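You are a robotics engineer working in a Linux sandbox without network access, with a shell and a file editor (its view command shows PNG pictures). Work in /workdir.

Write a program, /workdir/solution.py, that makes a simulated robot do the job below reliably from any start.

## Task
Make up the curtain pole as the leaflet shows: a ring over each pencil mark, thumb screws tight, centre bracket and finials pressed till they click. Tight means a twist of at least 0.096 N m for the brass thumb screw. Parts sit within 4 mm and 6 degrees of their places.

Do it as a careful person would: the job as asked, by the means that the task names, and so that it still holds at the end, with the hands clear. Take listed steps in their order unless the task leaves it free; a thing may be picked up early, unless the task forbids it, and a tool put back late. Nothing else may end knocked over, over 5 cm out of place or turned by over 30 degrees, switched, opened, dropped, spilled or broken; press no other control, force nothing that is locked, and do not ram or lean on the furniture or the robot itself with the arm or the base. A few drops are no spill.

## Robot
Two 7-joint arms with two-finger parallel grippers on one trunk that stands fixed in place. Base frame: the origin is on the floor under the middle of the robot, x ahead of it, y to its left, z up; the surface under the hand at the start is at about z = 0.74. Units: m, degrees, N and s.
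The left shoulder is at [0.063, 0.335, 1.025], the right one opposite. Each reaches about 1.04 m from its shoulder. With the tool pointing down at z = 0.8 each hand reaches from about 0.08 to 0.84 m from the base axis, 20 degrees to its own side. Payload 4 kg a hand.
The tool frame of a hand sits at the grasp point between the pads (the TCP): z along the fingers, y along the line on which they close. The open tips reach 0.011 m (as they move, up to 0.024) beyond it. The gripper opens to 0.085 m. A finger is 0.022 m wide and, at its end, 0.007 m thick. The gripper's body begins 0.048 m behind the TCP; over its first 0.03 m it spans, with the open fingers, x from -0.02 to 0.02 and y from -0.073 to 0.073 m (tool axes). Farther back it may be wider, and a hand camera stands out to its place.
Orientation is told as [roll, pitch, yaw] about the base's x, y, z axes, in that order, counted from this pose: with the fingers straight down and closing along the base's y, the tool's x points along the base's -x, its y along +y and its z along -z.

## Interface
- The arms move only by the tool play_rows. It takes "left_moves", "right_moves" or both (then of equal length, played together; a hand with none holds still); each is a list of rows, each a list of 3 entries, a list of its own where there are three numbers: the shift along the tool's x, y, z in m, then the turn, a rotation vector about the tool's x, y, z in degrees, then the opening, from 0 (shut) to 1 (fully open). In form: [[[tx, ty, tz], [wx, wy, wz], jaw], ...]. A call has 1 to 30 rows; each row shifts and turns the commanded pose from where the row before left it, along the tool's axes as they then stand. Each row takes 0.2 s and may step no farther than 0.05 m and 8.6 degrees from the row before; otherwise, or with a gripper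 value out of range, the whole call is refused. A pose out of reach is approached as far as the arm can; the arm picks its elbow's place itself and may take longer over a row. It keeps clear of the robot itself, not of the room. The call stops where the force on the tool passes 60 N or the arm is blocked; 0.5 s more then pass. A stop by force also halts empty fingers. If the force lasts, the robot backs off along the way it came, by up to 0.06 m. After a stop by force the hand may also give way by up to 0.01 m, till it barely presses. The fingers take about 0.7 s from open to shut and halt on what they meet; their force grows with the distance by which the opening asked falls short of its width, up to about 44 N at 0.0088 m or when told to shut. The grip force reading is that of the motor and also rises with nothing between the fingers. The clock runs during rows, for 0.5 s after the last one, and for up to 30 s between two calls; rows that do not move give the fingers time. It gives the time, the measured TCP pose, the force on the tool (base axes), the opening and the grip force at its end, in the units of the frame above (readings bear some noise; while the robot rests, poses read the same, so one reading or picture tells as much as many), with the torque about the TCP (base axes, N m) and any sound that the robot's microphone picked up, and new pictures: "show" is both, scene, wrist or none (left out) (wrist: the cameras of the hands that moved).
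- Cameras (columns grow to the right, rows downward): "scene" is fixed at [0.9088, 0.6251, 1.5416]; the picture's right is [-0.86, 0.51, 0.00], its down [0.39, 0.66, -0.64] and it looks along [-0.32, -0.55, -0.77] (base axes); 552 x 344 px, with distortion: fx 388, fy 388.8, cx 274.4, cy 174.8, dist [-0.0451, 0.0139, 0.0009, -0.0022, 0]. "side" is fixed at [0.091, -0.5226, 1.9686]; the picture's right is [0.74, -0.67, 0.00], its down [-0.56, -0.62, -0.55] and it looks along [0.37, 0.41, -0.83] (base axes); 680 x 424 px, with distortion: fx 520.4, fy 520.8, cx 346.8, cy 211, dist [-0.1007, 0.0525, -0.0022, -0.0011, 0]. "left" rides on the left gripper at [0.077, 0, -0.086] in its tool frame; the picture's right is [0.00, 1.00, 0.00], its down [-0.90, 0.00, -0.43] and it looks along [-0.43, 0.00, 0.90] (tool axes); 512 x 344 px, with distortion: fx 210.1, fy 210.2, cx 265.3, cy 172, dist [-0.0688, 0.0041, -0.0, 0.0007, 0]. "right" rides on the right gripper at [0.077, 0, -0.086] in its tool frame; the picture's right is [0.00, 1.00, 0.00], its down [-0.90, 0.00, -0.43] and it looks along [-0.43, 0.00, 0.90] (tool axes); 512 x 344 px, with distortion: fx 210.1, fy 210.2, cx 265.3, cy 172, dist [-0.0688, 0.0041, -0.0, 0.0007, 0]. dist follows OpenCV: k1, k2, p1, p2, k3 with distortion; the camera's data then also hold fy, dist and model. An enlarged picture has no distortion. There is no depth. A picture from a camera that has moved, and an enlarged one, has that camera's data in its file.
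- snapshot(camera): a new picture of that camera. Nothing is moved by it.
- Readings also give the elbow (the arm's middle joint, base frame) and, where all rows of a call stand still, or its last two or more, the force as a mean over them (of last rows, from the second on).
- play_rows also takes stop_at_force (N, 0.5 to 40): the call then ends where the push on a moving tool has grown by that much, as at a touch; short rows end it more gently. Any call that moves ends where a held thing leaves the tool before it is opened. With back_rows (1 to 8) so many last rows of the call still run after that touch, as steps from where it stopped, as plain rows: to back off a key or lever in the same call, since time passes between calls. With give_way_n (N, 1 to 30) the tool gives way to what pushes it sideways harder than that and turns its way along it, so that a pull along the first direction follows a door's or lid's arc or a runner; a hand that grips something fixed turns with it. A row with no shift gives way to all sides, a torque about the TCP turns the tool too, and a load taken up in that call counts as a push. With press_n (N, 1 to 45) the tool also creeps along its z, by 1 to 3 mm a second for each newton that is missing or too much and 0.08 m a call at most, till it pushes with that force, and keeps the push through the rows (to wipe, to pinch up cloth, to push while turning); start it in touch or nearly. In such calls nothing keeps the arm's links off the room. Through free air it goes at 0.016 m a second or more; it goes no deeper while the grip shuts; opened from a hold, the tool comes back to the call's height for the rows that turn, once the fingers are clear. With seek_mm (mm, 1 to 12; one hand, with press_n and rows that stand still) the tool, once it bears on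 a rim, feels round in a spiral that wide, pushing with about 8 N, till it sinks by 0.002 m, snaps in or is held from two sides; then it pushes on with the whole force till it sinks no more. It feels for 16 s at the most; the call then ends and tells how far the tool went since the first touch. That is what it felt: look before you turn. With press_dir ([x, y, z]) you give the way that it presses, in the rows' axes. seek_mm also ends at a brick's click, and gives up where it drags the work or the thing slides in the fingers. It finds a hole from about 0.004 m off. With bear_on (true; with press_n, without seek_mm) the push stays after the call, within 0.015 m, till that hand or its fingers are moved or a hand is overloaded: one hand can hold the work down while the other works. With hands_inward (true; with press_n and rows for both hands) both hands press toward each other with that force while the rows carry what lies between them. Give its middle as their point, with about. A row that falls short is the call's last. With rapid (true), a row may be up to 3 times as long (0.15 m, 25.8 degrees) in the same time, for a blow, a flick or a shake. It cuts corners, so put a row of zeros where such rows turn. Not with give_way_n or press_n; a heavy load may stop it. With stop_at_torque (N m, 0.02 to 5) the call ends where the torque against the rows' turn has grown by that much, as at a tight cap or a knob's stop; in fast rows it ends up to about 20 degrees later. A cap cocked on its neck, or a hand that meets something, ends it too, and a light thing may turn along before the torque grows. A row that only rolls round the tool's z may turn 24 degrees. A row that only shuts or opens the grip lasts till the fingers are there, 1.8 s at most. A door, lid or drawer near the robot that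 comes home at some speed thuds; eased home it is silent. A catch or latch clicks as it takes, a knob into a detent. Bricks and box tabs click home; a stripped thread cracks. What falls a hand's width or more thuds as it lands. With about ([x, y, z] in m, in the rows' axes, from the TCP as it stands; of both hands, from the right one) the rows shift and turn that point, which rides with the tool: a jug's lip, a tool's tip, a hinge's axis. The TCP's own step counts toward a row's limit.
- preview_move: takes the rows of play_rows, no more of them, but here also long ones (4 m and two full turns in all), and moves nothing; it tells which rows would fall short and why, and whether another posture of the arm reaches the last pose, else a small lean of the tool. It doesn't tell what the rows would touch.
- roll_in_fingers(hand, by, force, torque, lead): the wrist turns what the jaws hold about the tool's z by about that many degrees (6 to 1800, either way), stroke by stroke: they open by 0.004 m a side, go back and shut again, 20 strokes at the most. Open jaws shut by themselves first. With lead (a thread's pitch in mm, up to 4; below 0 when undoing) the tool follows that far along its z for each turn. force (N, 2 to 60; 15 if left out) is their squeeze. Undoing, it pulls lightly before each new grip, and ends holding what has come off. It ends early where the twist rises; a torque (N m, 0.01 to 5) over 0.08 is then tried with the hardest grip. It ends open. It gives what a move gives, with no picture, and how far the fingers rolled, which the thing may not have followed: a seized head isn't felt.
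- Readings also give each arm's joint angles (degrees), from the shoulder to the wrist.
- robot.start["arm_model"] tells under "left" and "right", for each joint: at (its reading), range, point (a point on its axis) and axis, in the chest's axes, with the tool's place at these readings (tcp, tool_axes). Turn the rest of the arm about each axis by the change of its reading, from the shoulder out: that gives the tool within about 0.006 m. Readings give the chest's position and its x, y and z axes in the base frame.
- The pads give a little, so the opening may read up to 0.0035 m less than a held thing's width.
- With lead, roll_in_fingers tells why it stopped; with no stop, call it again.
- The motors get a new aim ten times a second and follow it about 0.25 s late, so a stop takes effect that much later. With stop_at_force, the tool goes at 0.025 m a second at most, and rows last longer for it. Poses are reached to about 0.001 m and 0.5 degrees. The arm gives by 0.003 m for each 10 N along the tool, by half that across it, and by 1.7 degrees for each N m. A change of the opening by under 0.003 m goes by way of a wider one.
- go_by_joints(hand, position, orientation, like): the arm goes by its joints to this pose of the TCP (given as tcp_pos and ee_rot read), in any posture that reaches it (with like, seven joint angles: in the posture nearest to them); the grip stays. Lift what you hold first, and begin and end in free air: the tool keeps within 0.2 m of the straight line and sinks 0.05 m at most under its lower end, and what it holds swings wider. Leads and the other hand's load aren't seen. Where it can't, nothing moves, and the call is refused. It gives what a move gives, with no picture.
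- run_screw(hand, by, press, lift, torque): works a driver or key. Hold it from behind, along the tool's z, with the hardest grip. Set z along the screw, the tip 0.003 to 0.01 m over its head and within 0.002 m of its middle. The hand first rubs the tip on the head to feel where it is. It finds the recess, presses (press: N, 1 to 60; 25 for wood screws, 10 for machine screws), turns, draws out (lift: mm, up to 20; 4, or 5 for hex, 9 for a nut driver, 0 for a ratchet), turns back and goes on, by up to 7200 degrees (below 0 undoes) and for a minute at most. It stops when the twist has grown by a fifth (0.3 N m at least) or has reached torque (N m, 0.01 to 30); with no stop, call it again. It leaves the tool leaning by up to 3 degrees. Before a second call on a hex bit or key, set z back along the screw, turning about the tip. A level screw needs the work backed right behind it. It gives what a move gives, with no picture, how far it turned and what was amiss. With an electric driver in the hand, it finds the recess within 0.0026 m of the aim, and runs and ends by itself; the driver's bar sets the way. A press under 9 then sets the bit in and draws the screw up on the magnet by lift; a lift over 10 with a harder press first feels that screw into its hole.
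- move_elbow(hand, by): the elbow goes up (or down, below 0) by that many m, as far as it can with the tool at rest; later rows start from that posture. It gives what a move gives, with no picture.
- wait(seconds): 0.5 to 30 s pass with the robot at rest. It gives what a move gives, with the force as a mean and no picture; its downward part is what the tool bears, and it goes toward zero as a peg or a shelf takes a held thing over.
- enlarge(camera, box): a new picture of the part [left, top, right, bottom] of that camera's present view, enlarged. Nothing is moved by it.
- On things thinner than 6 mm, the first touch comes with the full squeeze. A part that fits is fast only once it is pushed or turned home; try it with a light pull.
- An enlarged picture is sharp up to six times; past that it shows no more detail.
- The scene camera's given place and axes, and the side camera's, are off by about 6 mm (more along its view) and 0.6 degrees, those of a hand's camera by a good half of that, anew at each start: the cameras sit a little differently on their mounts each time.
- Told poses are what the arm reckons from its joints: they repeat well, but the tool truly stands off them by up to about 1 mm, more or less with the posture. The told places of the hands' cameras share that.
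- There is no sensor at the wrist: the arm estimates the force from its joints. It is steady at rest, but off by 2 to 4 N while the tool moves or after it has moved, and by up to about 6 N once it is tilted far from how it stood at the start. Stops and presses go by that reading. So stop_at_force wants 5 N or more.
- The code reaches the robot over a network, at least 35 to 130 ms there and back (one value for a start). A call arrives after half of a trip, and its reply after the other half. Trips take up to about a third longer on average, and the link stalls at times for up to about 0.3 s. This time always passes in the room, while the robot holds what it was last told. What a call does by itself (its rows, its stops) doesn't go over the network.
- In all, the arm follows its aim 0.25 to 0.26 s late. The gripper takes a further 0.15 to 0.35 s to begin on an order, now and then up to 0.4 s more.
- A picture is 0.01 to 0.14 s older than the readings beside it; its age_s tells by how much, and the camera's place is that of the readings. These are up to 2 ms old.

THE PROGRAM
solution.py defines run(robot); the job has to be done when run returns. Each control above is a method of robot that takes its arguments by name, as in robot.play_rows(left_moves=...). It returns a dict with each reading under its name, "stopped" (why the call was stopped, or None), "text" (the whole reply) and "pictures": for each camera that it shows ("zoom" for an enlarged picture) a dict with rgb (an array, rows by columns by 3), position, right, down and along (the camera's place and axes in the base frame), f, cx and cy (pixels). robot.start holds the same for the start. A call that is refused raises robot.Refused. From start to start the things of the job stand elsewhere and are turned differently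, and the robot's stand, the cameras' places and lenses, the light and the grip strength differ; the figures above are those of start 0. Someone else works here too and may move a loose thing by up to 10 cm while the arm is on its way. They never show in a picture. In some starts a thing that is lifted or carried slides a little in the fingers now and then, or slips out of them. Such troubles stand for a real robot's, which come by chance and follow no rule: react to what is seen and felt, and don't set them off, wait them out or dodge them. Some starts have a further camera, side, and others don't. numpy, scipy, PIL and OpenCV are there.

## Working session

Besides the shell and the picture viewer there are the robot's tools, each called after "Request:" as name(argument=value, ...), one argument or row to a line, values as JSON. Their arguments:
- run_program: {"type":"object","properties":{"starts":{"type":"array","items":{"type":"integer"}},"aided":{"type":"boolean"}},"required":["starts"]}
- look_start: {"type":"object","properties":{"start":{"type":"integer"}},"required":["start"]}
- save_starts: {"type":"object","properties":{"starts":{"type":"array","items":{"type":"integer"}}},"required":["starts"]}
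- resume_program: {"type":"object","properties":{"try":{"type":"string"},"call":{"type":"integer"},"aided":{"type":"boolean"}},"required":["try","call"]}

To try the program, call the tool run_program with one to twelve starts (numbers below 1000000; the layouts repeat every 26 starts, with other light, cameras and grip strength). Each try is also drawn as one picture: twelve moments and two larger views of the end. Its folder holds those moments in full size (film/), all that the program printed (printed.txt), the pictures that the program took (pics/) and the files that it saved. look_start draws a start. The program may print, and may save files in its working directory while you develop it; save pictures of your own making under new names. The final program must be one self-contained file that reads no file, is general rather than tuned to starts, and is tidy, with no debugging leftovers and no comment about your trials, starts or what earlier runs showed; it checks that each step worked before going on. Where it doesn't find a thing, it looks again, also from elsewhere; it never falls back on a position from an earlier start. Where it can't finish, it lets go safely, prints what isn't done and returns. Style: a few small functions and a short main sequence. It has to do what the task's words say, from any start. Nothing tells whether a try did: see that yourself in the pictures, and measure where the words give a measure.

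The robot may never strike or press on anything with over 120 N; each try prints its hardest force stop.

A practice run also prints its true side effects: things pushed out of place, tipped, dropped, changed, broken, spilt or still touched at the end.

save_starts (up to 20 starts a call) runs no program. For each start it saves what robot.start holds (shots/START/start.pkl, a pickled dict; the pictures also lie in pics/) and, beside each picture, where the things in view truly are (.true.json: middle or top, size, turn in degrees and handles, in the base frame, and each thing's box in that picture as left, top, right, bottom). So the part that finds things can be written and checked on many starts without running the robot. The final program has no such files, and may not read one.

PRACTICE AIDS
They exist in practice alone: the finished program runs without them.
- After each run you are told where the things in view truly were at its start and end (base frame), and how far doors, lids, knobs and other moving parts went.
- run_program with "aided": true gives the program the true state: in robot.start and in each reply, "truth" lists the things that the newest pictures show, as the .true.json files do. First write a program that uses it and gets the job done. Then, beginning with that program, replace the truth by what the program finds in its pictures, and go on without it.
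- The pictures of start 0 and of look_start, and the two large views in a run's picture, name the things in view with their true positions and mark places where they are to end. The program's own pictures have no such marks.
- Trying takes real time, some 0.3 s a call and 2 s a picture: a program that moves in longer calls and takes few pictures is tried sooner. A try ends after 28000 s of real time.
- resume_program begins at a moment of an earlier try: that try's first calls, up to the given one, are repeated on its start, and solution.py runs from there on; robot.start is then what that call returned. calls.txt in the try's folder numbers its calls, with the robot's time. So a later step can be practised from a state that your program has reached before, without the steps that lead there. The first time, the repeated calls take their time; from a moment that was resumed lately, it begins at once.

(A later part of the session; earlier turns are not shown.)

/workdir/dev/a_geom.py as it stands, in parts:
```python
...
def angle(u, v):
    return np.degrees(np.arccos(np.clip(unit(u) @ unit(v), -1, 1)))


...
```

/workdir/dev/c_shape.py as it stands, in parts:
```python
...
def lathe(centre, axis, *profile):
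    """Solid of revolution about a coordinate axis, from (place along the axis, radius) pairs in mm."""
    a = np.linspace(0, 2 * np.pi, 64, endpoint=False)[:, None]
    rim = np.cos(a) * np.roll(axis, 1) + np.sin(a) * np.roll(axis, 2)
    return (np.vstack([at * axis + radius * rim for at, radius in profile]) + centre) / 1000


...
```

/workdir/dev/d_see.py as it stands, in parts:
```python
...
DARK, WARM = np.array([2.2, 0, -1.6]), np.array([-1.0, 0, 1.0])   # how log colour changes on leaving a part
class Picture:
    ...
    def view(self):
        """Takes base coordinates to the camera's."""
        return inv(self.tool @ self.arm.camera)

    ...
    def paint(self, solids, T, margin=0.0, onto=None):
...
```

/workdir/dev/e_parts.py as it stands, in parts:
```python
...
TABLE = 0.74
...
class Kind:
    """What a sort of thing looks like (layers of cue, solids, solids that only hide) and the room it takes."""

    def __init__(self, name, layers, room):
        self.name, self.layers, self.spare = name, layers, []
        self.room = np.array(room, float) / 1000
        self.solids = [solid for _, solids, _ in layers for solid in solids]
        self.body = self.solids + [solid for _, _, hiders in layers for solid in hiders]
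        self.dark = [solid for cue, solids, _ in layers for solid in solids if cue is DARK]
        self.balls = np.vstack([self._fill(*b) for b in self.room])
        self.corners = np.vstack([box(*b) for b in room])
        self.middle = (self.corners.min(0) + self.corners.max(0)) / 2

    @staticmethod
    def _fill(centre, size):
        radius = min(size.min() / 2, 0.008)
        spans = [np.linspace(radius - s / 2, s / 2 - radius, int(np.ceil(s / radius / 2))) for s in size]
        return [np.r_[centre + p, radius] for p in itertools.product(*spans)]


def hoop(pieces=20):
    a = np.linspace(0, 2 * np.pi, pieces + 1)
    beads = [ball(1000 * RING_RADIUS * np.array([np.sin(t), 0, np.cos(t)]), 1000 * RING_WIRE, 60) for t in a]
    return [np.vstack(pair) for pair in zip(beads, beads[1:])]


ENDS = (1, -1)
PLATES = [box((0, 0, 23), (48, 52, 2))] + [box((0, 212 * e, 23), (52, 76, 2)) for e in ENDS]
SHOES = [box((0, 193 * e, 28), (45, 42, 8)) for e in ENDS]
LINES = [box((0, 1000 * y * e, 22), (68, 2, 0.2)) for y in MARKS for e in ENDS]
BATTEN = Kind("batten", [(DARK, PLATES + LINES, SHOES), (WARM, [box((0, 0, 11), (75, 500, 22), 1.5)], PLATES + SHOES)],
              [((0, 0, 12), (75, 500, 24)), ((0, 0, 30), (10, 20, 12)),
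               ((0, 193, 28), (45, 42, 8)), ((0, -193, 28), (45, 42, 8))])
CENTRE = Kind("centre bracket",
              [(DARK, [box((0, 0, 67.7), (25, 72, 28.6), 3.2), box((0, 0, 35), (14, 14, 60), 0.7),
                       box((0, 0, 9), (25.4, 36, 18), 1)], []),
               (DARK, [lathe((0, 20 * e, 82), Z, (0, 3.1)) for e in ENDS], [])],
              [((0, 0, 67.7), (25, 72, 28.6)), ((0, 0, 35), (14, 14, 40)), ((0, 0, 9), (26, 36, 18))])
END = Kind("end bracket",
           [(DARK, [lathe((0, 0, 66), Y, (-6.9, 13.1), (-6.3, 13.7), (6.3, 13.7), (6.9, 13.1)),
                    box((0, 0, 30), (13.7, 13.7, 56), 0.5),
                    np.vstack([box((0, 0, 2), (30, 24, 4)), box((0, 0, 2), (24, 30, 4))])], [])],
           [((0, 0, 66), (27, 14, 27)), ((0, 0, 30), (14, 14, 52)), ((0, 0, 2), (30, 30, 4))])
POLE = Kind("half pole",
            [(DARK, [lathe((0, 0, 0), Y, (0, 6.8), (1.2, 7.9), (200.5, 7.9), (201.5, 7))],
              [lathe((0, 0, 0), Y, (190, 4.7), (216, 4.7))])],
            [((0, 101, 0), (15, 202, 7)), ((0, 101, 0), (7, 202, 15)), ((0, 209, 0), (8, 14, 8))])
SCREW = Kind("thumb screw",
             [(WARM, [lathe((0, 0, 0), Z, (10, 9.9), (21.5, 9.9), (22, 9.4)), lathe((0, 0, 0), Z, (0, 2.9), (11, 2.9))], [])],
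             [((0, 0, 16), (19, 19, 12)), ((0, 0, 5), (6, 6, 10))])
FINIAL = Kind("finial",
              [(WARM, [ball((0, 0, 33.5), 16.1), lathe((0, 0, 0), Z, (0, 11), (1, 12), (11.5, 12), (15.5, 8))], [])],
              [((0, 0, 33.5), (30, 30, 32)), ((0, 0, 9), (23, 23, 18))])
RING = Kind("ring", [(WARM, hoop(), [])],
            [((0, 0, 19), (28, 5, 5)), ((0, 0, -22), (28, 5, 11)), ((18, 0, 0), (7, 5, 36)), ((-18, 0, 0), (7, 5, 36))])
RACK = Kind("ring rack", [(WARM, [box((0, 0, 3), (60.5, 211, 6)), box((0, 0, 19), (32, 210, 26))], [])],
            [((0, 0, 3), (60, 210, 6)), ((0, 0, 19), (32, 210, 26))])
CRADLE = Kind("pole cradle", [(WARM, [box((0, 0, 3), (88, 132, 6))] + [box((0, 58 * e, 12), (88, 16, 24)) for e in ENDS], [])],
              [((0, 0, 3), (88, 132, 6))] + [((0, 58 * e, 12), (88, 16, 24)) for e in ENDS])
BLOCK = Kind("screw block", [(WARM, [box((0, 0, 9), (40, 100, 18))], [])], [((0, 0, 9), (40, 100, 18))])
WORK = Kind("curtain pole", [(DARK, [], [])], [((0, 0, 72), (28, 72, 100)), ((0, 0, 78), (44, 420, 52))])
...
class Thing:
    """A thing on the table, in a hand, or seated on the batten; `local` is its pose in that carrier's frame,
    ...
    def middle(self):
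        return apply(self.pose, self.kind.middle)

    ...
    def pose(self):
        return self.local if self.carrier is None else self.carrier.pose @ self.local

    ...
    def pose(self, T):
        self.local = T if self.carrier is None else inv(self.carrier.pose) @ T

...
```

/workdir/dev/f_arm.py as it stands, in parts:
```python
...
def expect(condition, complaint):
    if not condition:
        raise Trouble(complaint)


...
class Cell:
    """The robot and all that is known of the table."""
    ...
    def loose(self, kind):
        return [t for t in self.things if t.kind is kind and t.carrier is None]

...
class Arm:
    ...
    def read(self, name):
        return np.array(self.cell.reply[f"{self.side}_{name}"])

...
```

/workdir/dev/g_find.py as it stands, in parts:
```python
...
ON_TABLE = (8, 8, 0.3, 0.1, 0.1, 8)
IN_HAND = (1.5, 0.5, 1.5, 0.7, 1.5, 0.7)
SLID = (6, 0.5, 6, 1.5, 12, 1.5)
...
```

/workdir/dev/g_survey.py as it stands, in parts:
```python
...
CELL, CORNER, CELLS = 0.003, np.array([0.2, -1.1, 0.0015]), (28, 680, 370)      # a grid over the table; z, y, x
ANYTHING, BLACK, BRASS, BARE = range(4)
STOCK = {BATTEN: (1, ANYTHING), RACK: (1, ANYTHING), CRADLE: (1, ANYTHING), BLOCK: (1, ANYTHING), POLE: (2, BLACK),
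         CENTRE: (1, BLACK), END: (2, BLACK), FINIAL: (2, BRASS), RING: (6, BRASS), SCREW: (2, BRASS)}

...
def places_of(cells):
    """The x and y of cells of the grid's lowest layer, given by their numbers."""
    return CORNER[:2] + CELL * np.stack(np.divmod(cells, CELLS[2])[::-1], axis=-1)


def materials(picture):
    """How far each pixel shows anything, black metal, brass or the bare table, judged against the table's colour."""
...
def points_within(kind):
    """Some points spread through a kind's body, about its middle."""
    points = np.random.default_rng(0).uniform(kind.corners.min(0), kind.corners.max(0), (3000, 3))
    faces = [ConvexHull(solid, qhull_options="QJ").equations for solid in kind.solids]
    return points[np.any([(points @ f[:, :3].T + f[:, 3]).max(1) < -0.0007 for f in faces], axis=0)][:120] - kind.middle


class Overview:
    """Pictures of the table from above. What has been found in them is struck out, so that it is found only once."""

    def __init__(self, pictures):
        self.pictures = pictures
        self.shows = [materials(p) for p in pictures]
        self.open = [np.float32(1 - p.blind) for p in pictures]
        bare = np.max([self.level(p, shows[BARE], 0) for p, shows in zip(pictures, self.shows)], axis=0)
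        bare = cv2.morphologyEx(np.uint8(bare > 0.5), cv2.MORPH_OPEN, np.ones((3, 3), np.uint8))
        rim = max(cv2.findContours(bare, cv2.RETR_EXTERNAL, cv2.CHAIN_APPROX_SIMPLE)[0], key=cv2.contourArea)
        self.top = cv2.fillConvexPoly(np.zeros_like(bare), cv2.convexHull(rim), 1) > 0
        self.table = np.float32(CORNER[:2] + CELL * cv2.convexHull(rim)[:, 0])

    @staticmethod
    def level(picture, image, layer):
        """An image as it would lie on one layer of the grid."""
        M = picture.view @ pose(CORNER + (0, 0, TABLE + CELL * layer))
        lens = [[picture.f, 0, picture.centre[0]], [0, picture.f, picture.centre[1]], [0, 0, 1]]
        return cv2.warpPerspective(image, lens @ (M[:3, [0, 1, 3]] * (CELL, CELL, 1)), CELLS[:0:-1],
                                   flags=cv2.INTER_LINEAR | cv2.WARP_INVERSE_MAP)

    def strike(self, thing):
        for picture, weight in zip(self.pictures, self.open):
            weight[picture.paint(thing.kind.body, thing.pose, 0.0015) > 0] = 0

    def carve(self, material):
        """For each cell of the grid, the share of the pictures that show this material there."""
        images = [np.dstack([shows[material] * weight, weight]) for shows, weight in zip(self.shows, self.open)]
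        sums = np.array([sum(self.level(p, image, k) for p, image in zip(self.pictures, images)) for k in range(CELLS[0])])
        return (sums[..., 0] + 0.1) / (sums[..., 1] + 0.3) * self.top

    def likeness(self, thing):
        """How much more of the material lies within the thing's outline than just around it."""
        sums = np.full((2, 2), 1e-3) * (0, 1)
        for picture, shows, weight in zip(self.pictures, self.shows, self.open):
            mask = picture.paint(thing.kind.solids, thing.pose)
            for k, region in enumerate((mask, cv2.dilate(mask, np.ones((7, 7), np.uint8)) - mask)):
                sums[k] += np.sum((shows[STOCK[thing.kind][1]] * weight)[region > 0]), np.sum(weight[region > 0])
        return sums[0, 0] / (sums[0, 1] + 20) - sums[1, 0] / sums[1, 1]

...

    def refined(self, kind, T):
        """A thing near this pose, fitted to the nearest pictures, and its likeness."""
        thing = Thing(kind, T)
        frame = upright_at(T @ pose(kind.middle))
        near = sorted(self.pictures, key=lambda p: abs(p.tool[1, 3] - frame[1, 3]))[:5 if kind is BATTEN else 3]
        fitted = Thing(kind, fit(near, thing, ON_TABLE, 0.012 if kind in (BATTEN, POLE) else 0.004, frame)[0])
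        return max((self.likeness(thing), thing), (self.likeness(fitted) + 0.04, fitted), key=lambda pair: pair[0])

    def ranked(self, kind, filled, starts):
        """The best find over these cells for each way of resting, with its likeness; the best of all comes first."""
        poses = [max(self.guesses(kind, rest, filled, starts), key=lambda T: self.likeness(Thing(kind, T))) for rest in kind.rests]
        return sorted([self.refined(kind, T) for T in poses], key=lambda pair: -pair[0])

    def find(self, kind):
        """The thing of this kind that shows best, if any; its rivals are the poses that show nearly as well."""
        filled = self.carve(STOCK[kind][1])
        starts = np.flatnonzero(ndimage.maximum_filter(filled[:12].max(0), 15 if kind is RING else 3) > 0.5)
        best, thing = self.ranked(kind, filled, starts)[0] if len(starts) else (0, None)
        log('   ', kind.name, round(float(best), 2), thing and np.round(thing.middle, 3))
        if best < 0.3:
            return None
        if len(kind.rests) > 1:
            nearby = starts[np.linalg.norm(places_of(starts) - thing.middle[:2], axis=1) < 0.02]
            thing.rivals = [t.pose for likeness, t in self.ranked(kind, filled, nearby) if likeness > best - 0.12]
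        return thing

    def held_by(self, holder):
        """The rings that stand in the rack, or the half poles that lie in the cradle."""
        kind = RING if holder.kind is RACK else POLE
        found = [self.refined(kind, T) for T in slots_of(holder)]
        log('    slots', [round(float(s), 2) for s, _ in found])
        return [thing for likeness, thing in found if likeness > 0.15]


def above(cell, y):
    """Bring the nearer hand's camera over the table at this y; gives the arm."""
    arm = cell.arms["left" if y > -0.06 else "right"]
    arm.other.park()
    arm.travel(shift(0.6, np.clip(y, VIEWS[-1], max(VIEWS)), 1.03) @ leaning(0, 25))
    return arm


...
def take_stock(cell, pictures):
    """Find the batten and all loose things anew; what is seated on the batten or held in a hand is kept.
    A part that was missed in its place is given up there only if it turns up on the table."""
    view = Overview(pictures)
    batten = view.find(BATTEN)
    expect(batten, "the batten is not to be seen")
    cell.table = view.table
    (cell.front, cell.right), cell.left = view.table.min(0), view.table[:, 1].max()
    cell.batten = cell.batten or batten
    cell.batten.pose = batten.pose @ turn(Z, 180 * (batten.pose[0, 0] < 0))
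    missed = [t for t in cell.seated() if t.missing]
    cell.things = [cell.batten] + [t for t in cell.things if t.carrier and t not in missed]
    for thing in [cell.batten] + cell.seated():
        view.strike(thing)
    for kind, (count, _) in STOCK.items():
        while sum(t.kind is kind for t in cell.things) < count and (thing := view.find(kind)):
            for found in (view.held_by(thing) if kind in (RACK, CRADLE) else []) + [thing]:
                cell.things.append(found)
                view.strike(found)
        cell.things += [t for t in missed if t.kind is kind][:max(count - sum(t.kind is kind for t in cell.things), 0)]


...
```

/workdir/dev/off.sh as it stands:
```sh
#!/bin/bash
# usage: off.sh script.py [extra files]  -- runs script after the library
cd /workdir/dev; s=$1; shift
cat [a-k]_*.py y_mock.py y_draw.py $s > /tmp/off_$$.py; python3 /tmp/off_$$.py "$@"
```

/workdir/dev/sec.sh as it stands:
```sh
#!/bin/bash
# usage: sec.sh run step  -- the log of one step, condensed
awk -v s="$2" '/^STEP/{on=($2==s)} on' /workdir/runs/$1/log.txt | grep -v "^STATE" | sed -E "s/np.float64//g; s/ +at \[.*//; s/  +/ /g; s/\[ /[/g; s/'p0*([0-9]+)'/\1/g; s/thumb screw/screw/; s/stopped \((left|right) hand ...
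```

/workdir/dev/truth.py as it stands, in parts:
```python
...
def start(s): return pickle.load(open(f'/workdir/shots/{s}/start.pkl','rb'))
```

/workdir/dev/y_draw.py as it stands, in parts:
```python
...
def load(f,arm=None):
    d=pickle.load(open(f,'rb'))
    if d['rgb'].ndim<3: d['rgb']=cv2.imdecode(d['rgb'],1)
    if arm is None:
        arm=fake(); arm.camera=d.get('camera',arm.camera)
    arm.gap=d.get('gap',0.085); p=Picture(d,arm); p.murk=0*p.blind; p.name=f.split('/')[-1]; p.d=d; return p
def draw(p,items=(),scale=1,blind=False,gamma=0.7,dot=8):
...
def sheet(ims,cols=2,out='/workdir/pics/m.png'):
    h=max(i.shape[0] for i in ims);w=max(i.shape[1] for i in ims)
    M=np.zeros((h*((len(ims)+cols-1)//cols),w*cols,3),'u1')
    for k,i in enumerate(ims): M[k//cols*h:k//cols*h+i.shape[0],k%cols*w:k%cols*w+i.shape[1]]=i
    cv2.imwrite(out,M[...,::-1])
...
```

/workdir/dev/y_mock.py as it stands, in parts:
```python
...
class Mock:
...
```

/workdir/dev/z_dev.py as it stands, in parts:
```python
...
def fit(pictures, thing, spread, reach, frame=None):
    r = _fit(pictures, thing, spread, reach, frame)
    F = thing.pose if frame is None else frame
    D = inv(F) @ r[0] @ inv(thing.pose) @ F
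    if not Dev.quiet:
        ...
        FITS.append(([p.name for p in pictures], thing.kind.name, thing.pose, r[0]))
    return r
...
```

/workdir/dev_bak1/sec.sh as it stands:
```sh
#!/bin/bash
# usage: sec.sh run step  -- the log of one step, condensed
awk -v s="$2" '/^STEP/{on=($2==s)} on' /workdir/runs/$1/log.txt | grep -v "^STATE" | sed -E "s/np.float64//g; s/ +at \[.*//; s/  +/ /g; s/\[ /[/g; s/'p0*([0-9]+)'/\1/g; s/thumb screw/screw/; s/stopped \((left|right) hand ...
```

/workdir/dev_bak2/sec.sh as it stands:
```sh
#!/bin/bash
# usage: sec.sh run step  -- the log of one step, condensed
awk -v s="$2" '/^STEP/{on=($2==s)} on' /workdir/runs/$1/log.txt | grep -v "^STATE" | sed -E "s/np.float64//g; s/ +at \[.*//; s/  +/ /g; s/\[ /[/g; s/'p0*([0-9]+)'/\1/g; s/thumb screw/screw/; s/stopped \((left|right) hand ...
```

View /workdir/pics/m2.png

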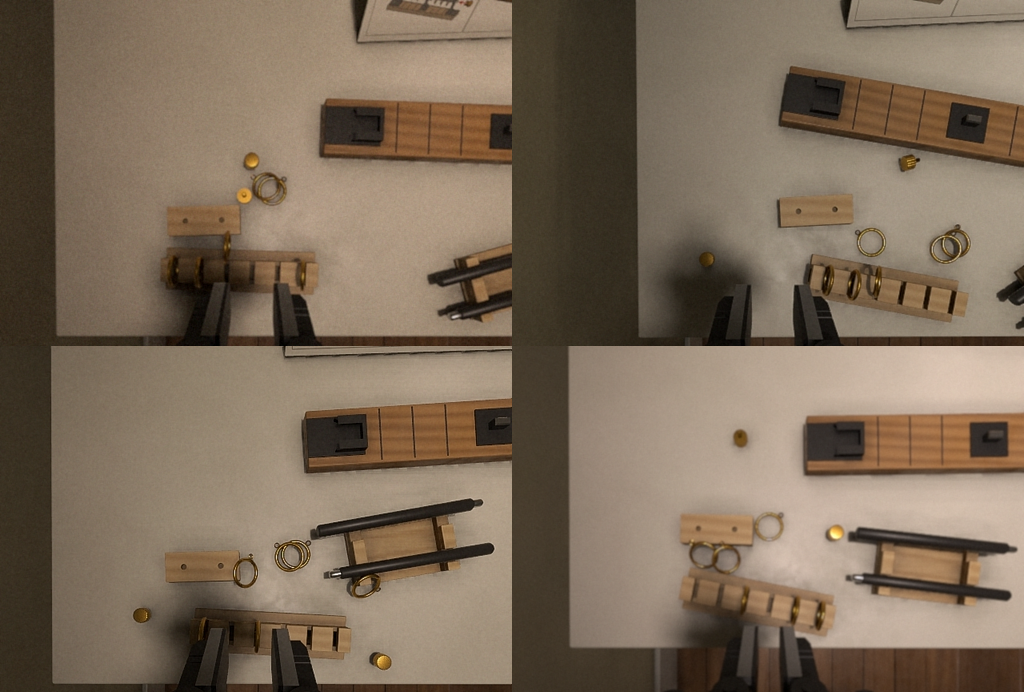

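```bash
cd /workdir/runs; for r in 02[89]_* 03[012]_*; do echo $r $(awk '/^CAL/{on=1} /^STATE 1 /{on=0} on' $r/log.txt | grep -v "fit \|#\|spigot\|CAL" | sed -E 's/\[ ?-?[0-9]\.[0-9 ]+ +-?[0-9]\.[0-9 ]* +-?[0-9]\.[0-9 ]*\]//; s/^ +//' | sed -E 's/(batten|ring rack|pole cradle|screw block|centre bracket|end bracket|finial|thumb screw) /\1:/' | tr '\n' ' ' | sed 's/centre bracket/ce/g; s/end bracket/en/g; s/thumb screw/sc/g; s/finial/fi/g; s/ring rack/rk/; s/pole cradle/cr/; s/screw block/bl/; s/  */ /g; s/,//g'); done; grep -h "^TROUBLE" 02[89]_*/log.txt 03[01]_*/log.txt | cut -c1-200
```

```text
028_start104
028_start105
028_start107
028_start109
028_start112
028_start114
028_start117
028_start122
029_start130 batten:0.88 rk:0.81 slots [0.41 0.46 0.51 0.51 0.45 0.45] cr:0.66 slots [0.68 0.59] bl:0.98 ce:0.8 en:0.79 en:0.78 fi:0.83 fi:0.82 sc:0.79 sc:0.76 TRUE batten:[0.783 0.087 0.758] -91.0 [] False STEP 1 making room
029_start131 batten:0.98 rk:0.84 slots [0.48 0.54 0.51 0.49 0.5 0.39] cr:0.71 slots [0.71 0.65] bl:0.92 ce:0.78 en:0.86 en:0.83 fi:0.86 fi:0.83 sc:0.75 sc:0.7 TRUE batten:[0.775 -0.169 0.758] 91.0 [] False STEP 1 making room
029_start134 batten:0.96 rk:0.83 slots [0.53 0.49 0.53 0.61 0.59 0.5] cr:0.69 slots [0.59 0.67] bl:0.94 ce:0.58 en:0.81 en:0.77 fi:0.81 fi:0.82 sc:0.78 sc:0.78 TRUE batten:[0.794 0.05 0.758] 92.0 [] False STEP 1 making room
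029_start138 batten:0.98 rk:0.85 slots [0.56 0.53 0.57 0.56 0.41 0.45] cr:0.66 slots [0.72 0.56] bl:0.98 ce:0.71 en:0.8 en:0.76 fi:0.82 fi:0.83 sc:0.81 sc:0.78 TRUE batten:[0.809 0.015 0.758] -90.0 [] False STEP 1 making room
030_start131
031_start157 batten:0.95 rk:0.81 slots [0.42 0.47 0.47 0.41 0.44 0.48] cr:0.68 slots [0.71 0.66] bl:0.91 ce:0.77 en:0.81 en:0.81 fi:0.82 fi:0.82 sc:0.77 sc:0.77 TRUE batten:[0.775 -0.169 0.758] 91.0 [] False STEP 1 making room
031_start160 batten:0.96 rk:0.8 slots [0.53 0.49 0.49 0.56 0.52 0.46] cr:0.74 slots [0.69 0.71] bl:0.93 ce:0.57 en:0.74 en:0.81 fi:0.81 fi:0.81 sc:0.76 sc:0.74 TRUE batten:[0.794 0.05 0.758] 92.0 [] False STEP 1 making room
031_start167 batten:0.94 rk:0.77 slots [0.46 0.45 0.37 0.41 0.41 0.36] cr:0.64 slots [0.66 0.56] bl:0.85 ce:0.56 en:0.88 en:0.65 fi:0.8 fi:0.79 sc:0.73 sc:0.66 TRUE batten:[0.763 -0.026 0.758] -76.0 [] False STEP 1 making room
031_start168 batten:0.95 rk:0.74 slots [0.38 0.51 0.42 0.51 0.47 0.45] cr:0.68 slots [0.66 0.57] bl:0.94 ce:0.61 en:0.88 en:0.84 fi:0.87 fi:0.83 sc:0.73 sc:0.71 TRUE batten:[0.792 -0.141 0.758] 103.0 [] False STEP 1 making room
032_start201 batten:0.94 rk:0.83 slots [0.47 0.54 0.52 0.54 0.52 0.51] cr:0.69 slots [0.59 0.55] bl:0.88 ce:0.7 en:0.82 en:0.61 fi:0.87 fi:0.85 sc:0.74 sc:0.74
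032_start202 batten:0.95 rk:0.78 slots [0.49 0.52 0.46 0.5 0.55 0.45] cr:0.63 slots [0.55 0.5] bl:0.87 ce:0.76 en:0.8 en:0.77 fi:0.86 fi:0.82 sc:0.79 sc:0.77
032_start204 batten:0.92 rk:0.82 slots [0.45 0.49 0.56 0.47 0.48 0.43] cr:0.71 slots [0.69 0.74] bl:0.96 ce:0.76 en:0.86 en:0.74 fi:0.87 fi:0.85 sc:0.84 sc:0.76
032_start205 batten:0.97 rk:0.89 slots [0.51 0.49 0.43 0.45 0.4 0.48] cr:0.73 slots [0.72 0.7] bl:0.9 ce:0.88 en:0.84 en:0.79 fi:0.79 fi:0.77 sc:0.71 sc:0.7
TROUBLE left ring 1 the batten is not where it was ['hang_ring:1654']
TROUBLE left end bracket the end bracket is not in its place ['fit_end_bracket:1722', 'check_place:1460']
TROUBLE left end bracket no end bracket that can be brought to its place ['fit_end_bracket:1702', 'fetch:1374', 'plan:1906']
TROUBLE left end bracket no end bracket that can be brought to its place ['fit_end_bracket:1702', 'fetch:1374', 'plan:1906']
TROUBLE left half pole the half pole is not in its place ['fit_pole:1545']
TROUBLE left half pole no half pole that can be brought to its place ['fit_pole:1541', 'fetch:1374', 'plan:1906']
TROUBLE left half pole no half pole that can be brought to its place ['fit_pole:1541', 'fetch:1374', 'plan:1906']
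TROUBLE right thumb screw stopped (right hand): the held thing left the tool; the commanded pose is now the measured one ['fit_screw:1642', 'start_screw:1552', 'fetch:1375', 'carry:1324', 'travel:773'
TROUBLE right thumb screw the thumb screw is not in its hole ['fit_screw:1642', 'tighten_screw:1621', 'see_knob:1596']
TROUBLE right thumb screw the thumb screw does not get tight ['fit_screw:1642', 'tighten_screw:1638']
TROUBLE left half pole the right hand fell short ['fit_pole:1656', '__exit__:148', 'held_down:1538']
TROUBLE right half pole the left hand fell short ['fit_pole:1656', '__exit__:148', 'held_down:1538']
TROUBLE left finial the right hand fell short ['fit_finial:1872', '__exit__:148', 'held_down:1538']
TROUBLE left finial the right hand fell short ['fit_finial:1882', 'confirm:1595', 'press:1880', 'push_inward:1561', '__exit__:148', 'held_down:1538']
TROUBLE left finial the right hand fell short ['fit_finial:1882', 'confirm:1595', 'press:1880', 'push_inward:1561', '__exit__:148', 'held_down:1538']
TROUBLE left finial the finial is not in its place ['fit_finial:1882', 'confirm:1594']
TROUBLE left half pole the right hand fell short ['fit_pole:1656', '__exit__:148', 'held_down:1538']
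TROUBLE right half pole the left hand fell short ['fit_pole:1656', '__exit__:148', 'held_down:1538']
TROUBLE left end bracket the batten is not where it was ['fit_end_bracket:1854', 'fetch:1429', 'check_batten:942']
TROUBLE left end bracket the batten is not where it was ['fit_end_bracket:1854', 'fetch:1429', 'check_batten:942']
TROUBLE left end bracket the batten is not where it was ['fit_end_bracket:1854', 'fetch:1429', 'check_batten:942']
TROUBLE left end bracket the batten is not where it was ['fit_end_bracket:1854', 'fetch:1429', 'check_batten:942']
TROUBLE left half pole the right hand fell short ['fit_pole:1656', '__exit__:148', 'held_down:1538']
TROUBLE right half pole the left hand fell short ['fit_pole:1656', '__exit__:148', 'held_down:1538']
TROUBLE left end bracket the end bracket does not go into its shoe ['fit_end_bracket:1857']
TROUBLE left end bracket the end bracket is not where it was ['fit_end_bracket:1854', 'fetch:1425', 'carry:1358', 'grasp:1331', 'close_on:1316']
TROUBLE left end bracket the end bracket does not go into its shoe ['fit_end_bracket:1857']
TROUBLE left end bracket the end bracket does not go into its shoe ['fit_end_bracket:1857']
TROUBLE left half pole the right hand fell short ['fit_pole:1656', '__exit__:148', 'held_down:1538']
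TROUBLE right half pole the left hand fell short ['fit_pole:1656', '__exit__:148', 'held_down:1538']
TROUBLE right end bracket stopped (right hand): the held thing left the tool; the commanded pose is now the measured one ['fit_end_bracket:1854', 'fetch:1425', 'carry:1361', 'travel:788', '<genexpr>:7
TROUBLE right end bracket the batten is not where it was ['fit_end_bracket:1854', 'fetch:1429', 'check_batten:942']
TROUBLE left finial the right hand fell short ['fit_finial:1872', '__exit__:148', 'held_down:1538']
TROUBLE right finial the left hand fell short ['fit_finial:1872', '__exit__:148', 'held_down:1538']
TROUBLE right finial the left hand fell short ['fit_finial:1882', 'confirm:1595', 'press:1880', 'push_inward:1561', '__exit__:148', 'held_down:1538']
TROUBLE right finial the left hand fell short ['fit_finial:1884', 'press:1880', 'push_inward:1561', '__exit__:148', 'held_down:1538']
TROUBLE right finial the left hand fell short ['fit_finial:1884', 'press:1880', 'push_inward:1561', '__exit__:148', 'held_down:1538']
```

```bash
cd /workdir/runs; grep -n "RELAY" 02[9]_*/log.txt 03[01]_*/log.txt | cut -c1-120; cd /workdir/dev; ./sec.sh 031_start160 11 | head -70 | cut -c1-170
```

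```text
029_start138/log.txt:513:  PLAN thumb screw right grip 5 36.2 RELAY
029_start138/log.txt:614:  PLAN thumb screw right grip 5 35.0 RELAY
031_start168/log.txt:788:  PLAN end bracket right grip 3 25.1 RELAY
STEP 11 right ring 2
 PLAN ring right grip 2 5.3 direct
 #387 646.5 go l0 [0.6002 0.3801 1.0395] [0.2 22.2 -180.0] F [-0.9 0.6 -1.0] g 0.0127 0.3 [-37, 24, -44, 90, 21, 52, -11] 
 #388 649.5 go r0 [0.6905 -0.0553 0.9524] [4.5 23.0 -177.0] F [0.1 1.2 0.1] g 0.0127 0.1 [20, 45, -20, 64, 35, 59, -45] 
 #389 652.6 go r0 [0.516 0.3149 0.8518] [0.0 41.9 -179.7] F [0.4 0.2 -0.2] g 0.0127 0.1 [63, 70, -21, 39, 64, 68, -91] 
 #390 653.9 pl r1 [0.5165 0.3147 0.8532] [0.0 41.9 -179.7] F [-0.08 1.28 -0.5] g 0.0499 0.2 
 fit ring [391] d=[3.03 -0.31 -0.08] r=[0.05 -0.03 0.2 ] q=0.88 n=180
 #392 655.5 pl r1 [0.5165 0.3147 0.8531] [0.0 41.9 -179.7] F [-0.3 1.32 -0.3] g 0.0189 0.0 
 #393 656.9 pl r4 [0.5662 0.3145 0.8004] [0.0 41.8 -179.3] F [0.4 0.2 -0.3] g 0.0189 0.1 
 fit ring [394] d=[-0.58 -0.89 -0.1 ] r=[-0.15 0.06 0.05] q=0.94 n=155
 #395 657.8 pl r1 [0.5661 0.3145 0.8012] [-0.1 41.9 -179.2] F [0.8 0.6 0.2] g 0.0189 0.0 
 #396 658.6 pl r1 [0.566 0.3146 0.8] [-0.1 41.9 -179.2] F [0.4 1.0 0.7] g 0.0189 0.0 
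 #397 660.0 pl r1 [0.566 0.3146 0.7999] [-0.1 41.9 -179.2] F [0.2 1.12 0.6] g 0.0047 37.5 
 fit ring [398] d=[-0.22 0.26 -0.06] r=[-0.81 0.08 -0.97] q=1.00 n=97
 #399 661.6 pl r4 [0.5659 0.3138 0.8597] [0.0 41.9 -179.2] F [0.3 0.9 -1.1] g 0.0047 37.6 
 #400 664.8 go r0 [0.7736 0.0659 0.978] [-6.2 44.0 175.0] F [-0.5 1.1 -1.4] g 0.0047 37.4 [25, 55, -33, 55, 68, 52, -74] 
 #401 667.1 go r0 [0.7503 -0.1909 0.9898] [0.2 42.0 -177.6] F [0.8 1.3 -1.0] g 0.0047 37.1 [-9, 40, -42, 86, 70, 37, -64] 
 #402 669.6 go r0 [0.7712 -0.1914 0.8809] [0.3 42.3 -177.6] F [0.2 0.2 0.7] g 0.0047 37.1 [-2, 48, -28, 89, 88, 25, -84] 
 fit ring [403] d=[0.08 -0.1 0.19] r=[0.21 0.06 0.11] q=0.96 n=124
 fit ring [403] d=[-0.09 -0.1 0.52] r=[0.33 0.23 0.18] q=0.97 n=120
 fit batten [404] d=[-0.51 -0.19 -0.04] r=[-0. -0. 0.] q=0.95 n=375
 #405 671.0 pl r2 [0.7708 -0.1914 0.8403] [-1.0 42.2 -177.2] F [-1.4 0.1 -0.4] g 0.0047 36.9 
 #406 673.4 pl r9 [0.7656 -0.0596 0.8448] [-0.8 42.1 -177.2] F [-0.5 1.1 -0.8] g 0.0047 37.1 
 fit batten [407] d=[0.91 0.11 -0.12] r=[-0. -0. -0.01] q=1.00 n=284
 #408 674.3 pl r1 [0.7663 -0.0597 0.8393] [-0.9 42.1 -177.2] F [0.0 2.7 0.4] g 0.0047 37.2 
 #409 675.1 pl r1 [0.7672 -0.0601 0.8378] [-0.9 42.3 -177.2] F [0.6 1.6 1.9] g 0.0047 37.1 
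 #410 676.3 pl r1 [0.7669 -0.0599 0.836] [-1.0 41.8 -177.3] F [0.07 0.88 0.54] g 0.0127 0.2 
 #411 677.6 pl r3 [0.7276 -0.0631 0.8807] [-1.0 41.8 -177.3] F [0.0 0.1 0.2] g 0.0127 0.2 
 #412 682.5 go r0 [0.6003 -0.3806 1.0403] [0.0 22.2 179.8] F [0.1 0.5 -1.1] g 0.0127 0.1 [-37, 23, -44, 90, 21, 52, -11] 
 #413 688.6 go l0 [0.718 -0.061 0.8887] [0.1 55.1 -177.6] F [0.7 -1.2 -1.9] g 0.0127 0.1 [33, 56, -22, 78, 98, 50, -115] 
 fit batten [414] d=[-0.75 0.24 0.07] r=[-0. 0. 0.07] q=0.97 n=275
 fit ring [415] d=[-0.98 0.08 -0.22] r=[0.23 0. 0.11] q=1.00 n=208
 PLACE ring True [-1. 0.1 -0.2] 0.3
 TRUE batten [0.797, 0.05, 0.758] 92.0 [('f pole', [-1.8, -110.0, 87.0], -81.0, 92), ('f pole', [2.8, 110.0, 87.0], 79.0, 92), ('n ring', [3.2, 63.9, 78.0], 0.0, 9), ('n 
```

```bash
cd /workdir/dev && python3 - <<'EOF'
def rep(a,b):
    global s
    assert s.count(a)==1,(a,s.count(a))
    s=s.replace(a,b)
s=open('g_survey.py').read()
rep('''RING: (6, BRASS), SCREW: (2, BRASS)}''','''RING: (6, BRASS), SCREW: (2, BRASS), EYELET: (0, BRASS)}''')
rep('''    """Pictures of the table from above. What has been found in them is struck out, so that it is found only once."""

    def __init__(self, pictures):
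        self.pictures = pictures
        self.shows = [materials(p) for p in pictures]
        self.open = [np.float32(1 - p.blind) for p in pictures]
        bare = np.max([self.level(p, shows[BARE], 0) for p, shows in zip(pictures, self.shows)], axis=0)
        bare = cv2.morphologyEx(np.uint8(bare > 0.5), cv2.MORPH_OPEN, np.ones((3, 3), np.uint8))
        rim = max(cv2.findContours(bare, cv2.RETR_EXTERNAL, cv2.CHAIN_APPROX_SIMPLE)[0], key=cv2.contourArea)
        self.top = cv2.fillConvexPoly(np.zeros_like(bare), cv2.convexHull(rim), 1) > 0
        self.table = np.float32(CORNER[:2] + CELL * cv2.convexHull(rim)[:, 0])
''','''    """Pictures of the table from above. What has been found in them is struck out, so that it is found only once."""

    def __init__(self, pictures):
        self.pictures, self.top = pictures, None
        self.shows = [materials(p) for p in pictures]
        self.open = [np.float32([1 - p.blind] * 3) for p in pictures]

    def find_table(self):
        """The outline of the table top."""
        bare = np.max([self.level(p, shows[BARE], 0) for p, shows in zip(self.pictures, self.shows)], axis=0)
        bare = cv2.morphologyEx(np.uint8(bare > 0.5), cv2.MORPH_OPEN, np.ones((3, 3), np.uint8))
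        rim = max(cv2.findContours(bare, cv2.RETR_EXTERNAL, cv2.CHAIN_APPROX_SIMPLE)[0], key=cv2.contourArea)
        self.top = cv2.fillConvexPoly(np.zeros_like(bare), cv2.convexHull(rim), 1) > 0
        return np.float32(CORNER[:2] + CELL * cv2.convexHull(rim)[:, 0])
''')
rep('''        for picture, weight in zip(self.pictures, self.open):
            weight[picture.paint(thing.kind.body, thing.pose, 0.0015) > 0] = 0
''','''        """Wood is left open to the search for metal, which may lie on it."""
        wooden = STOCK[thing.kind][1] == ANYTHING
        for picture, weights in zip(self.pictures, self.open):
            weights[ANYTHING if wooden else slice(None), picture.paint(thing.kind.body, thing.pose, 0.0015) > 0] = 0
            weights[BLACK, picture.paint(thing.kind.dark, thing.pose, 0.0015) > 0] = 0
''')
rep('''        images = [np.dstack([shows[material] * weight, weight]) for shows, weight in zip(self.shows, self.open)]''',
'''        images = [np.dstack([shows[material] * w[material], w[material]]) for shows, w in zip(self.shows, self.open)]''')
rep('''        sums = np.full((2, 2), 1e-3) * (0, 1)
        for picture, shows, weight in zip(self.pictures, self.shows, self.open):
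            mask = picture.paint(thing.kind.solids, thing.pose)
            for k, region in enumerate((mask, cv2.dilate(mask, np.ones((7, 7), np.uint8)) - mask)):
                sums[k] += np.sum((shows[STOCK[thing.kind][1]] * weight)[region > 0]), np.sum(weight[region > 0])
''','''        sums, material = np.full((2, 2), 1e-3) * (0, 1), STOCK[thing.kind][1]
        for picture, shows, weights in zip(self.pictures, self.shows, self.open):
            mask = picture.paint(thing.kind.solids, thing.pose)
            for k, region in enumerate((mask > 0, cv2.dilate(mask, np.ones((7, 7), np.uint8)) > mask)):
                sums[k] += shows[material][region] @ weights[material][region], weights[material][region].sum()
''')
rep('''    def refined(self, kind, T):
        """A thing near this pose, fitted to the nearest pictures, and its likeness."""''','''    @staticmethod
    def guesses_askew(kind, filled):
        """The same for a thing that lies any way at all: many poses at random, bettered by ever smaller random steps."""
        within, chance = points_within(kind) / CELL, np.random.default_rng(0)
        cells = np.argwhere(filled > 0.7 * filled.max())[:, ::-1]
        turned = Rotation.from_quat(chance.normal(size=(4000, 4))).as_matrix()
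        places = chance.choice(cells, 4000) - np.einsum("nij,nj->ni", turned, chance.choice(within, 4000))
        shares = np.zeros(4000)
        for step in np.geomspace(1.5, 0.2, 60):
            tilts = Rotation.from_rotvec(chance.normal(size=places.shape) * step / np.abs(within).max()).as_matrix()
            new_turned, new_places = tilts @ turned, places + chance.normal(size=places.shape) * step / 2
            points = new_turned @ within.T + new_places[..., None]
            new_shares = ndimage.map_coordinates(filled, points.transpose(1, 0, 2)[::-1], order=1).mean(1)
            better = new_shares > shares
            turned[better], places[better], shares[better] = new_turned[better], new_places[better], new_shares[better]
            kept = np.argsort(-shares)[:max(int(0.9 * len(shares)), 24)]
            turned, places, shares = turned[kept], places[kept], shares[kept]
        return [pose(CORNER + TABLE * Z + CELL * p, R) @ pose(-kind.middle) for p, R in zip(places, turned)]

    def refined(self, kind, T, spread=ON_TABLE):
        """A thing near this pose, fitted to the nearest pictures, and its likeness."""''')
rep('fit(near, thing, ON_TABLE, 0.012','fit(near, thing, spread, 0.012')
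a=s.index('    def find(self, kind):'); b=s.index('    def held_by(')
s=s[:a]+'''    def find(self, kind):
        """The thing of this kind that shows best, if any; its rivals are the poses that show nearly as well."""
        filled = self.carve(STOCK[kind][1])
        starts = np.flatnonzero(ndimage.maximum_filter(filled[:12].max(0), 15 if kind is RING else 3) > 0.5)
        if not len(starts):
            return None
        finds = self.ranked(kind, filled, starts)
        if len(kind.rests) > 1:
            nearby = np.linalg.norm(places_of(starts) - finds[0][1].middle[:2], axis=1) < 0.02
            finds[1:] = self.ranked(kind, filled, starts[nearby])[1:] if nearby.any() else []
        if finds[0][0] < CLEAR_LIKENESS and STOCK[kind][1] != ANYTHING:
            poses = sorted(self.guesses_askew(kind, filled), key=lambda T: -self.likeness(Thing(kind, T)))
            finds += [self.refined(kind, T, ANY_WAY) for T in poses[:3]]
        best, thing = max(finds, key=lambda pair: pair[0])
        log('   ', kind.name, [round(float(f[0]), 2) for f in finds], np.round(thing.middle, 3))
        thing.rivals = [t.pose for likeness, t in finds if likeness > best - 0.12 and t is not thing
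                        and np.linalg.norm(t.middle - thing.middle) < 0.03]
        return thing if best > FAINT_LIKENESS else None

'''+s[b:]
rep('if likeness > 0.15]','if likeness > FAINT_LIKENESS]')
rep('''    view = Overview(pictures)
    batten = view.find(BATTEN)
    expect(batten, "the batten is not to be seen")
    cell.table = view.table
    (cell.front, cell.right), cell.left = view.table.min(0), view.table[:, 1].max()
''','''    view = Overview(pictures)
    cell.table = view.find_table()
    (cell.front, cell.right), cell.left = cell.table.min(0), cell.table[:, 1].max()
    batten = view.find(BATTEN)
    expect(batten, "the batten is not to be seen")
''')
rep('''ANYTHING, BLACK, BRASS, BARE = range(4)
''','''ANYTHING, BLACK, BRASS, BARE = range(4)
FAINT_LIKENESS, CLEAR_LIKENESS = 0.27, 0.65
''')
open('g_survey.py','w').write(s)
s=open('e_parts.py').read()
rep('''RACK = Kind(''','''EYELET = Kind("eyelet", [(WARM, [lathe((0, 0, -24.5), Y, (-0.9, 3.5), (0.9, 3.5))], [])], [((0, 0, -24.5), (7, 2, 7))])
RACK = Kind(''')
open('e_parts.py','w').write(s)
s=open('g_find.py').read()
rep('''IN_HAND =''','''ANY_WAY = (6, 6, 6, 12, 12, 12)
IN_HAND =''')
open('g_find.py','w').write(s)
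EOF
cat > y_dropsurvey.txt <<'EOF'
import glob,os,re
V=int(os.environ.get('V',0))
log=(lambda *a:print(*a)) if V else (lambda *a:None)
NAMES={'oak batten':BATTEN,'centre bracket':CENTRE,'end bracket':END,'half pole':POLE,'brass thumb screw':SCREW,'brass ball finial':FINIAL,'brass curtain ring':RING}
ims=[]
for run in sys.argv[1:]:
    n=int(re.findall(r'start(\d+)',run)[0]); c=Cell(Mock(n%26)); ps=[]
    for f in sorted(glob.glob(f'/workdir/runs/{run}/p0*.pkl'))[-8:]:
        p=load(f); p.arm=c.arms[p.d['side']]; p.arm.camera=p.d['camera']; ps.append(p)
    t0=time.time(); take_stock(c,ps); print(run,f'{time.time()-t0:.0f}s',len(c.things))
    for t in pickle.load(open(f'/workdir/runs/{run}/truth_end.pkl','rb')):
        k=NAMES.get(t['name'])
        if k is None: continue
        g=min(c.loose(k),key=lambda a:np.linalg.norm(a.middle-t['centre']),default=None)
        print('  ',k.name,t['centre'],t['tilt'],'->',g and np.round((g.middle-t['centre'])*1000),g and round(angle(g.pose[:3,1 if k is RING else 2],Z)),g and len(g.rivals))
    ims+=[draw(p,[(t.kind.layers,t.pose) for t in c.things if t.kind not in (RACK,BATTEN,CRADLE,BLOCK)],gamma=1,dot=10,scale=1.5) for p in (ps[2],ps[6])]
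sheet(ims,2,'/workdir/pics/m2.png')
EOF
V=1 ./off.sh y_dropsurvey.txt 032_start201 032_start204
```

```text
    batten [0.94] [ 0.793 -0.085  0.758]
    ring rack [0.85] [0.604 0.281 0.756]
    slots [0.53, 0.53, 0.02, 0.03, 0.04, 0.31]
    pole cradle [0.71] [ 0.596 -0.106  0.752]
    slots [0.58, 0.6]
    screw block [0.83] [0.675 0.331 0.749]
    centre bracket [0.7, 0.35, 0.29] [ 0.645 -0.422  0.753]
    end bracket [0.82, 0.39, 0.29] [ 0.692 -0.225  0.78 ]
    end bracket [0.7, 0.61, 0.24] [ 0.562 -0.514  0.754]
    finial [0.83, 0.48] [ 0.587 -0.342  0.755]
    finial [0.82, 0.57] [ 0.642 -0.487  0.755]
    ring [0.36, 0.53, 0.51, 0.5] [0.639 0.297 0.767]
    ring [0.36, 0.26, 0.3, 0.23] [0.715 0.237 0.742]
    ring [0.13, 0.23, 0.21, 0.21] [0.746 0.26  0.758]
    thumb screw [0.73, 0.68, 0.64] [0.757 0.265 0.751]
    thumb screw [0.72, 0.69, 0.64] [0.71  0.275 0.751]
032_start201 22s 18
   batten [0.791, -0.085, 0.758] 0 -> [ 2. -0. -0.] 0 0
   half pole [0.568, -0.109, 0.764] 90 -> [ 2.  2. -0.] 0 0
   end bracket [0.69, -0.225, 0.779] 0 -> [2. 0. 1.] 0 0
   half pole [0.616, -0.095, 0.764] 90 -> [2. 3. 0.] 0 0
   end bracket [0.561, -0.513, 0.754] 92 -> [ 1. -1.  0.] 91 1
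   ring [0.604, 0.366, 0.778] 0 -> [ 2. -0.  0.] 90 0
   ring [0.603, 0.332, 0.778] 0 -> [3. 0. 0.] 90 0
   ring [0.633, 0.297, 0.774] 118 -> [ 6.  0. -7.] 89 2
   ring [0.723, 0.246, 0.746] 78 -> [-8. -9. -4.] 0 1
   ring [0.717, 0.233, 0.742] 90 -> [-2.  4.  0.] 0 1
   ring [0.598, 0.197, 0.778] 15 -> [ 1. -0.  0.] 90 0
   centre bracket [0.643, -0.422, 0.764] 83 -> [  2.  -0. -11.] 90 0
   thumb screw [0.707, 0.275, 0.751] 180 -> [ 3. -0.  0.] 180 2
   finial [0.586, -0.342, 0.755] 83 -> [ 1. -0. -0.] 83 0
   thumb screw [0.754, 0.264, 0.751] 0 -> [3. 1. 0.] 0 2
   finial [0.641, -0.489, 0.755] 82 -> [1. 2. 0.] 83 0
    batten [0.93] [ 0.856 -0.06   0.758]
    ring rack [0.87] [0.578 0.238 0.756]
    slots [0.52, 0.02, 0.58, 0.03, 0.04, 0.01]
    pole cradle [0.53] [0.7   0.056 0.752]
    slots [0.62, 0.73]
    screw block [0.89] [0.67  0.33  0.749]
    centre bracket [0.76, 0.54, 0.33] [ 0.736 -0.308  0.781]
    end bracket [0.79, 0.39, 0.33] [ 0.596 -0.301  0.78 ]
    end bracket [0.86, 0.37, 0.29] [ 0.732 -0.175  0.78 ]
    finial [0.85, 0.67] [ 0.544 -0.459  0.765]
    finial [0.85, 0.57] [ 0.622 -0.145  0.765]
    ring [0.33, 0.56, 0.56, 0.57] [0.662 0.274 0.755]
    ring [0.33, 0.49, 0.49, 0.49] [0.641 0.108 0.753]
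    ring [0.33, 0.38, 0.35, 0.35] [0.686 0.213 0.749]
    ring [0.39, 0.3, 0.27, 0.32] [0.69  0.201 0.742]
    thumb screw [0.78, 0.78, 0.74] [0.603 0.417 0.751]
    thumb screw [0.78, 0.65, 0.58] [0.541 0.085 0.751]
032_start204 24s 19
   batten [0.856, -0.06, 0.758] 0 -> [0. 0. 0.] 0 0
   half pole [0.677, 0.053, 0.764] 90 -> [-1.  0.  0.] 0 0
   end bracket [0.732, -0.175, 0.779] 0 -> [ 0. -0.  1.] 0 0
   half pole [0.734, 0.071, 0.771] 90 -> [ 1.  0. -7.] 0 0
   end bracket [0.595, -0.302, 0.779] 0 -> [1. 1. 1.] 0 0
   ring [0.583, 0.324, 0.778] 0 -> [-0. -0.  0.] 90 0
   ring [0.665, 0.271, 0.754] 84 -> [-3.  3.  1.] 139 2
   ring [0.58, 0.256, 0.778] 0 -> [-2. -1.  0.] 90 0
   ring [0.688, 0.213, 0.746] 85 -> [-2. -0.  3.] 164 3
   ring [0.691, 0.2, 0.742] 90 -> [-1.  1.  0.] 0 0
   ring [0.644, 0.105, 0.754] 63 -> [-3.  3. -1.] 47 2
   centre bracket [0.735, -0.308, 0.781] 0 -> [ 1. -0.  0.] 0 0
   thumb screw [0.542, 0.086, 0.751] 0 -> [-1. -1.  0.] 0 0
   finial [0.621, -0.145, 0.765] 0 -> [ 1.  0. -0.] 0 0
   thumb screw [0.605, 0.413, 0.751] 0 -> [-2.  4.  0.] 180 2
   finial [0.543, -0.46, 0.765] 0 -> [ 1.  1. -0.] 0 0
```

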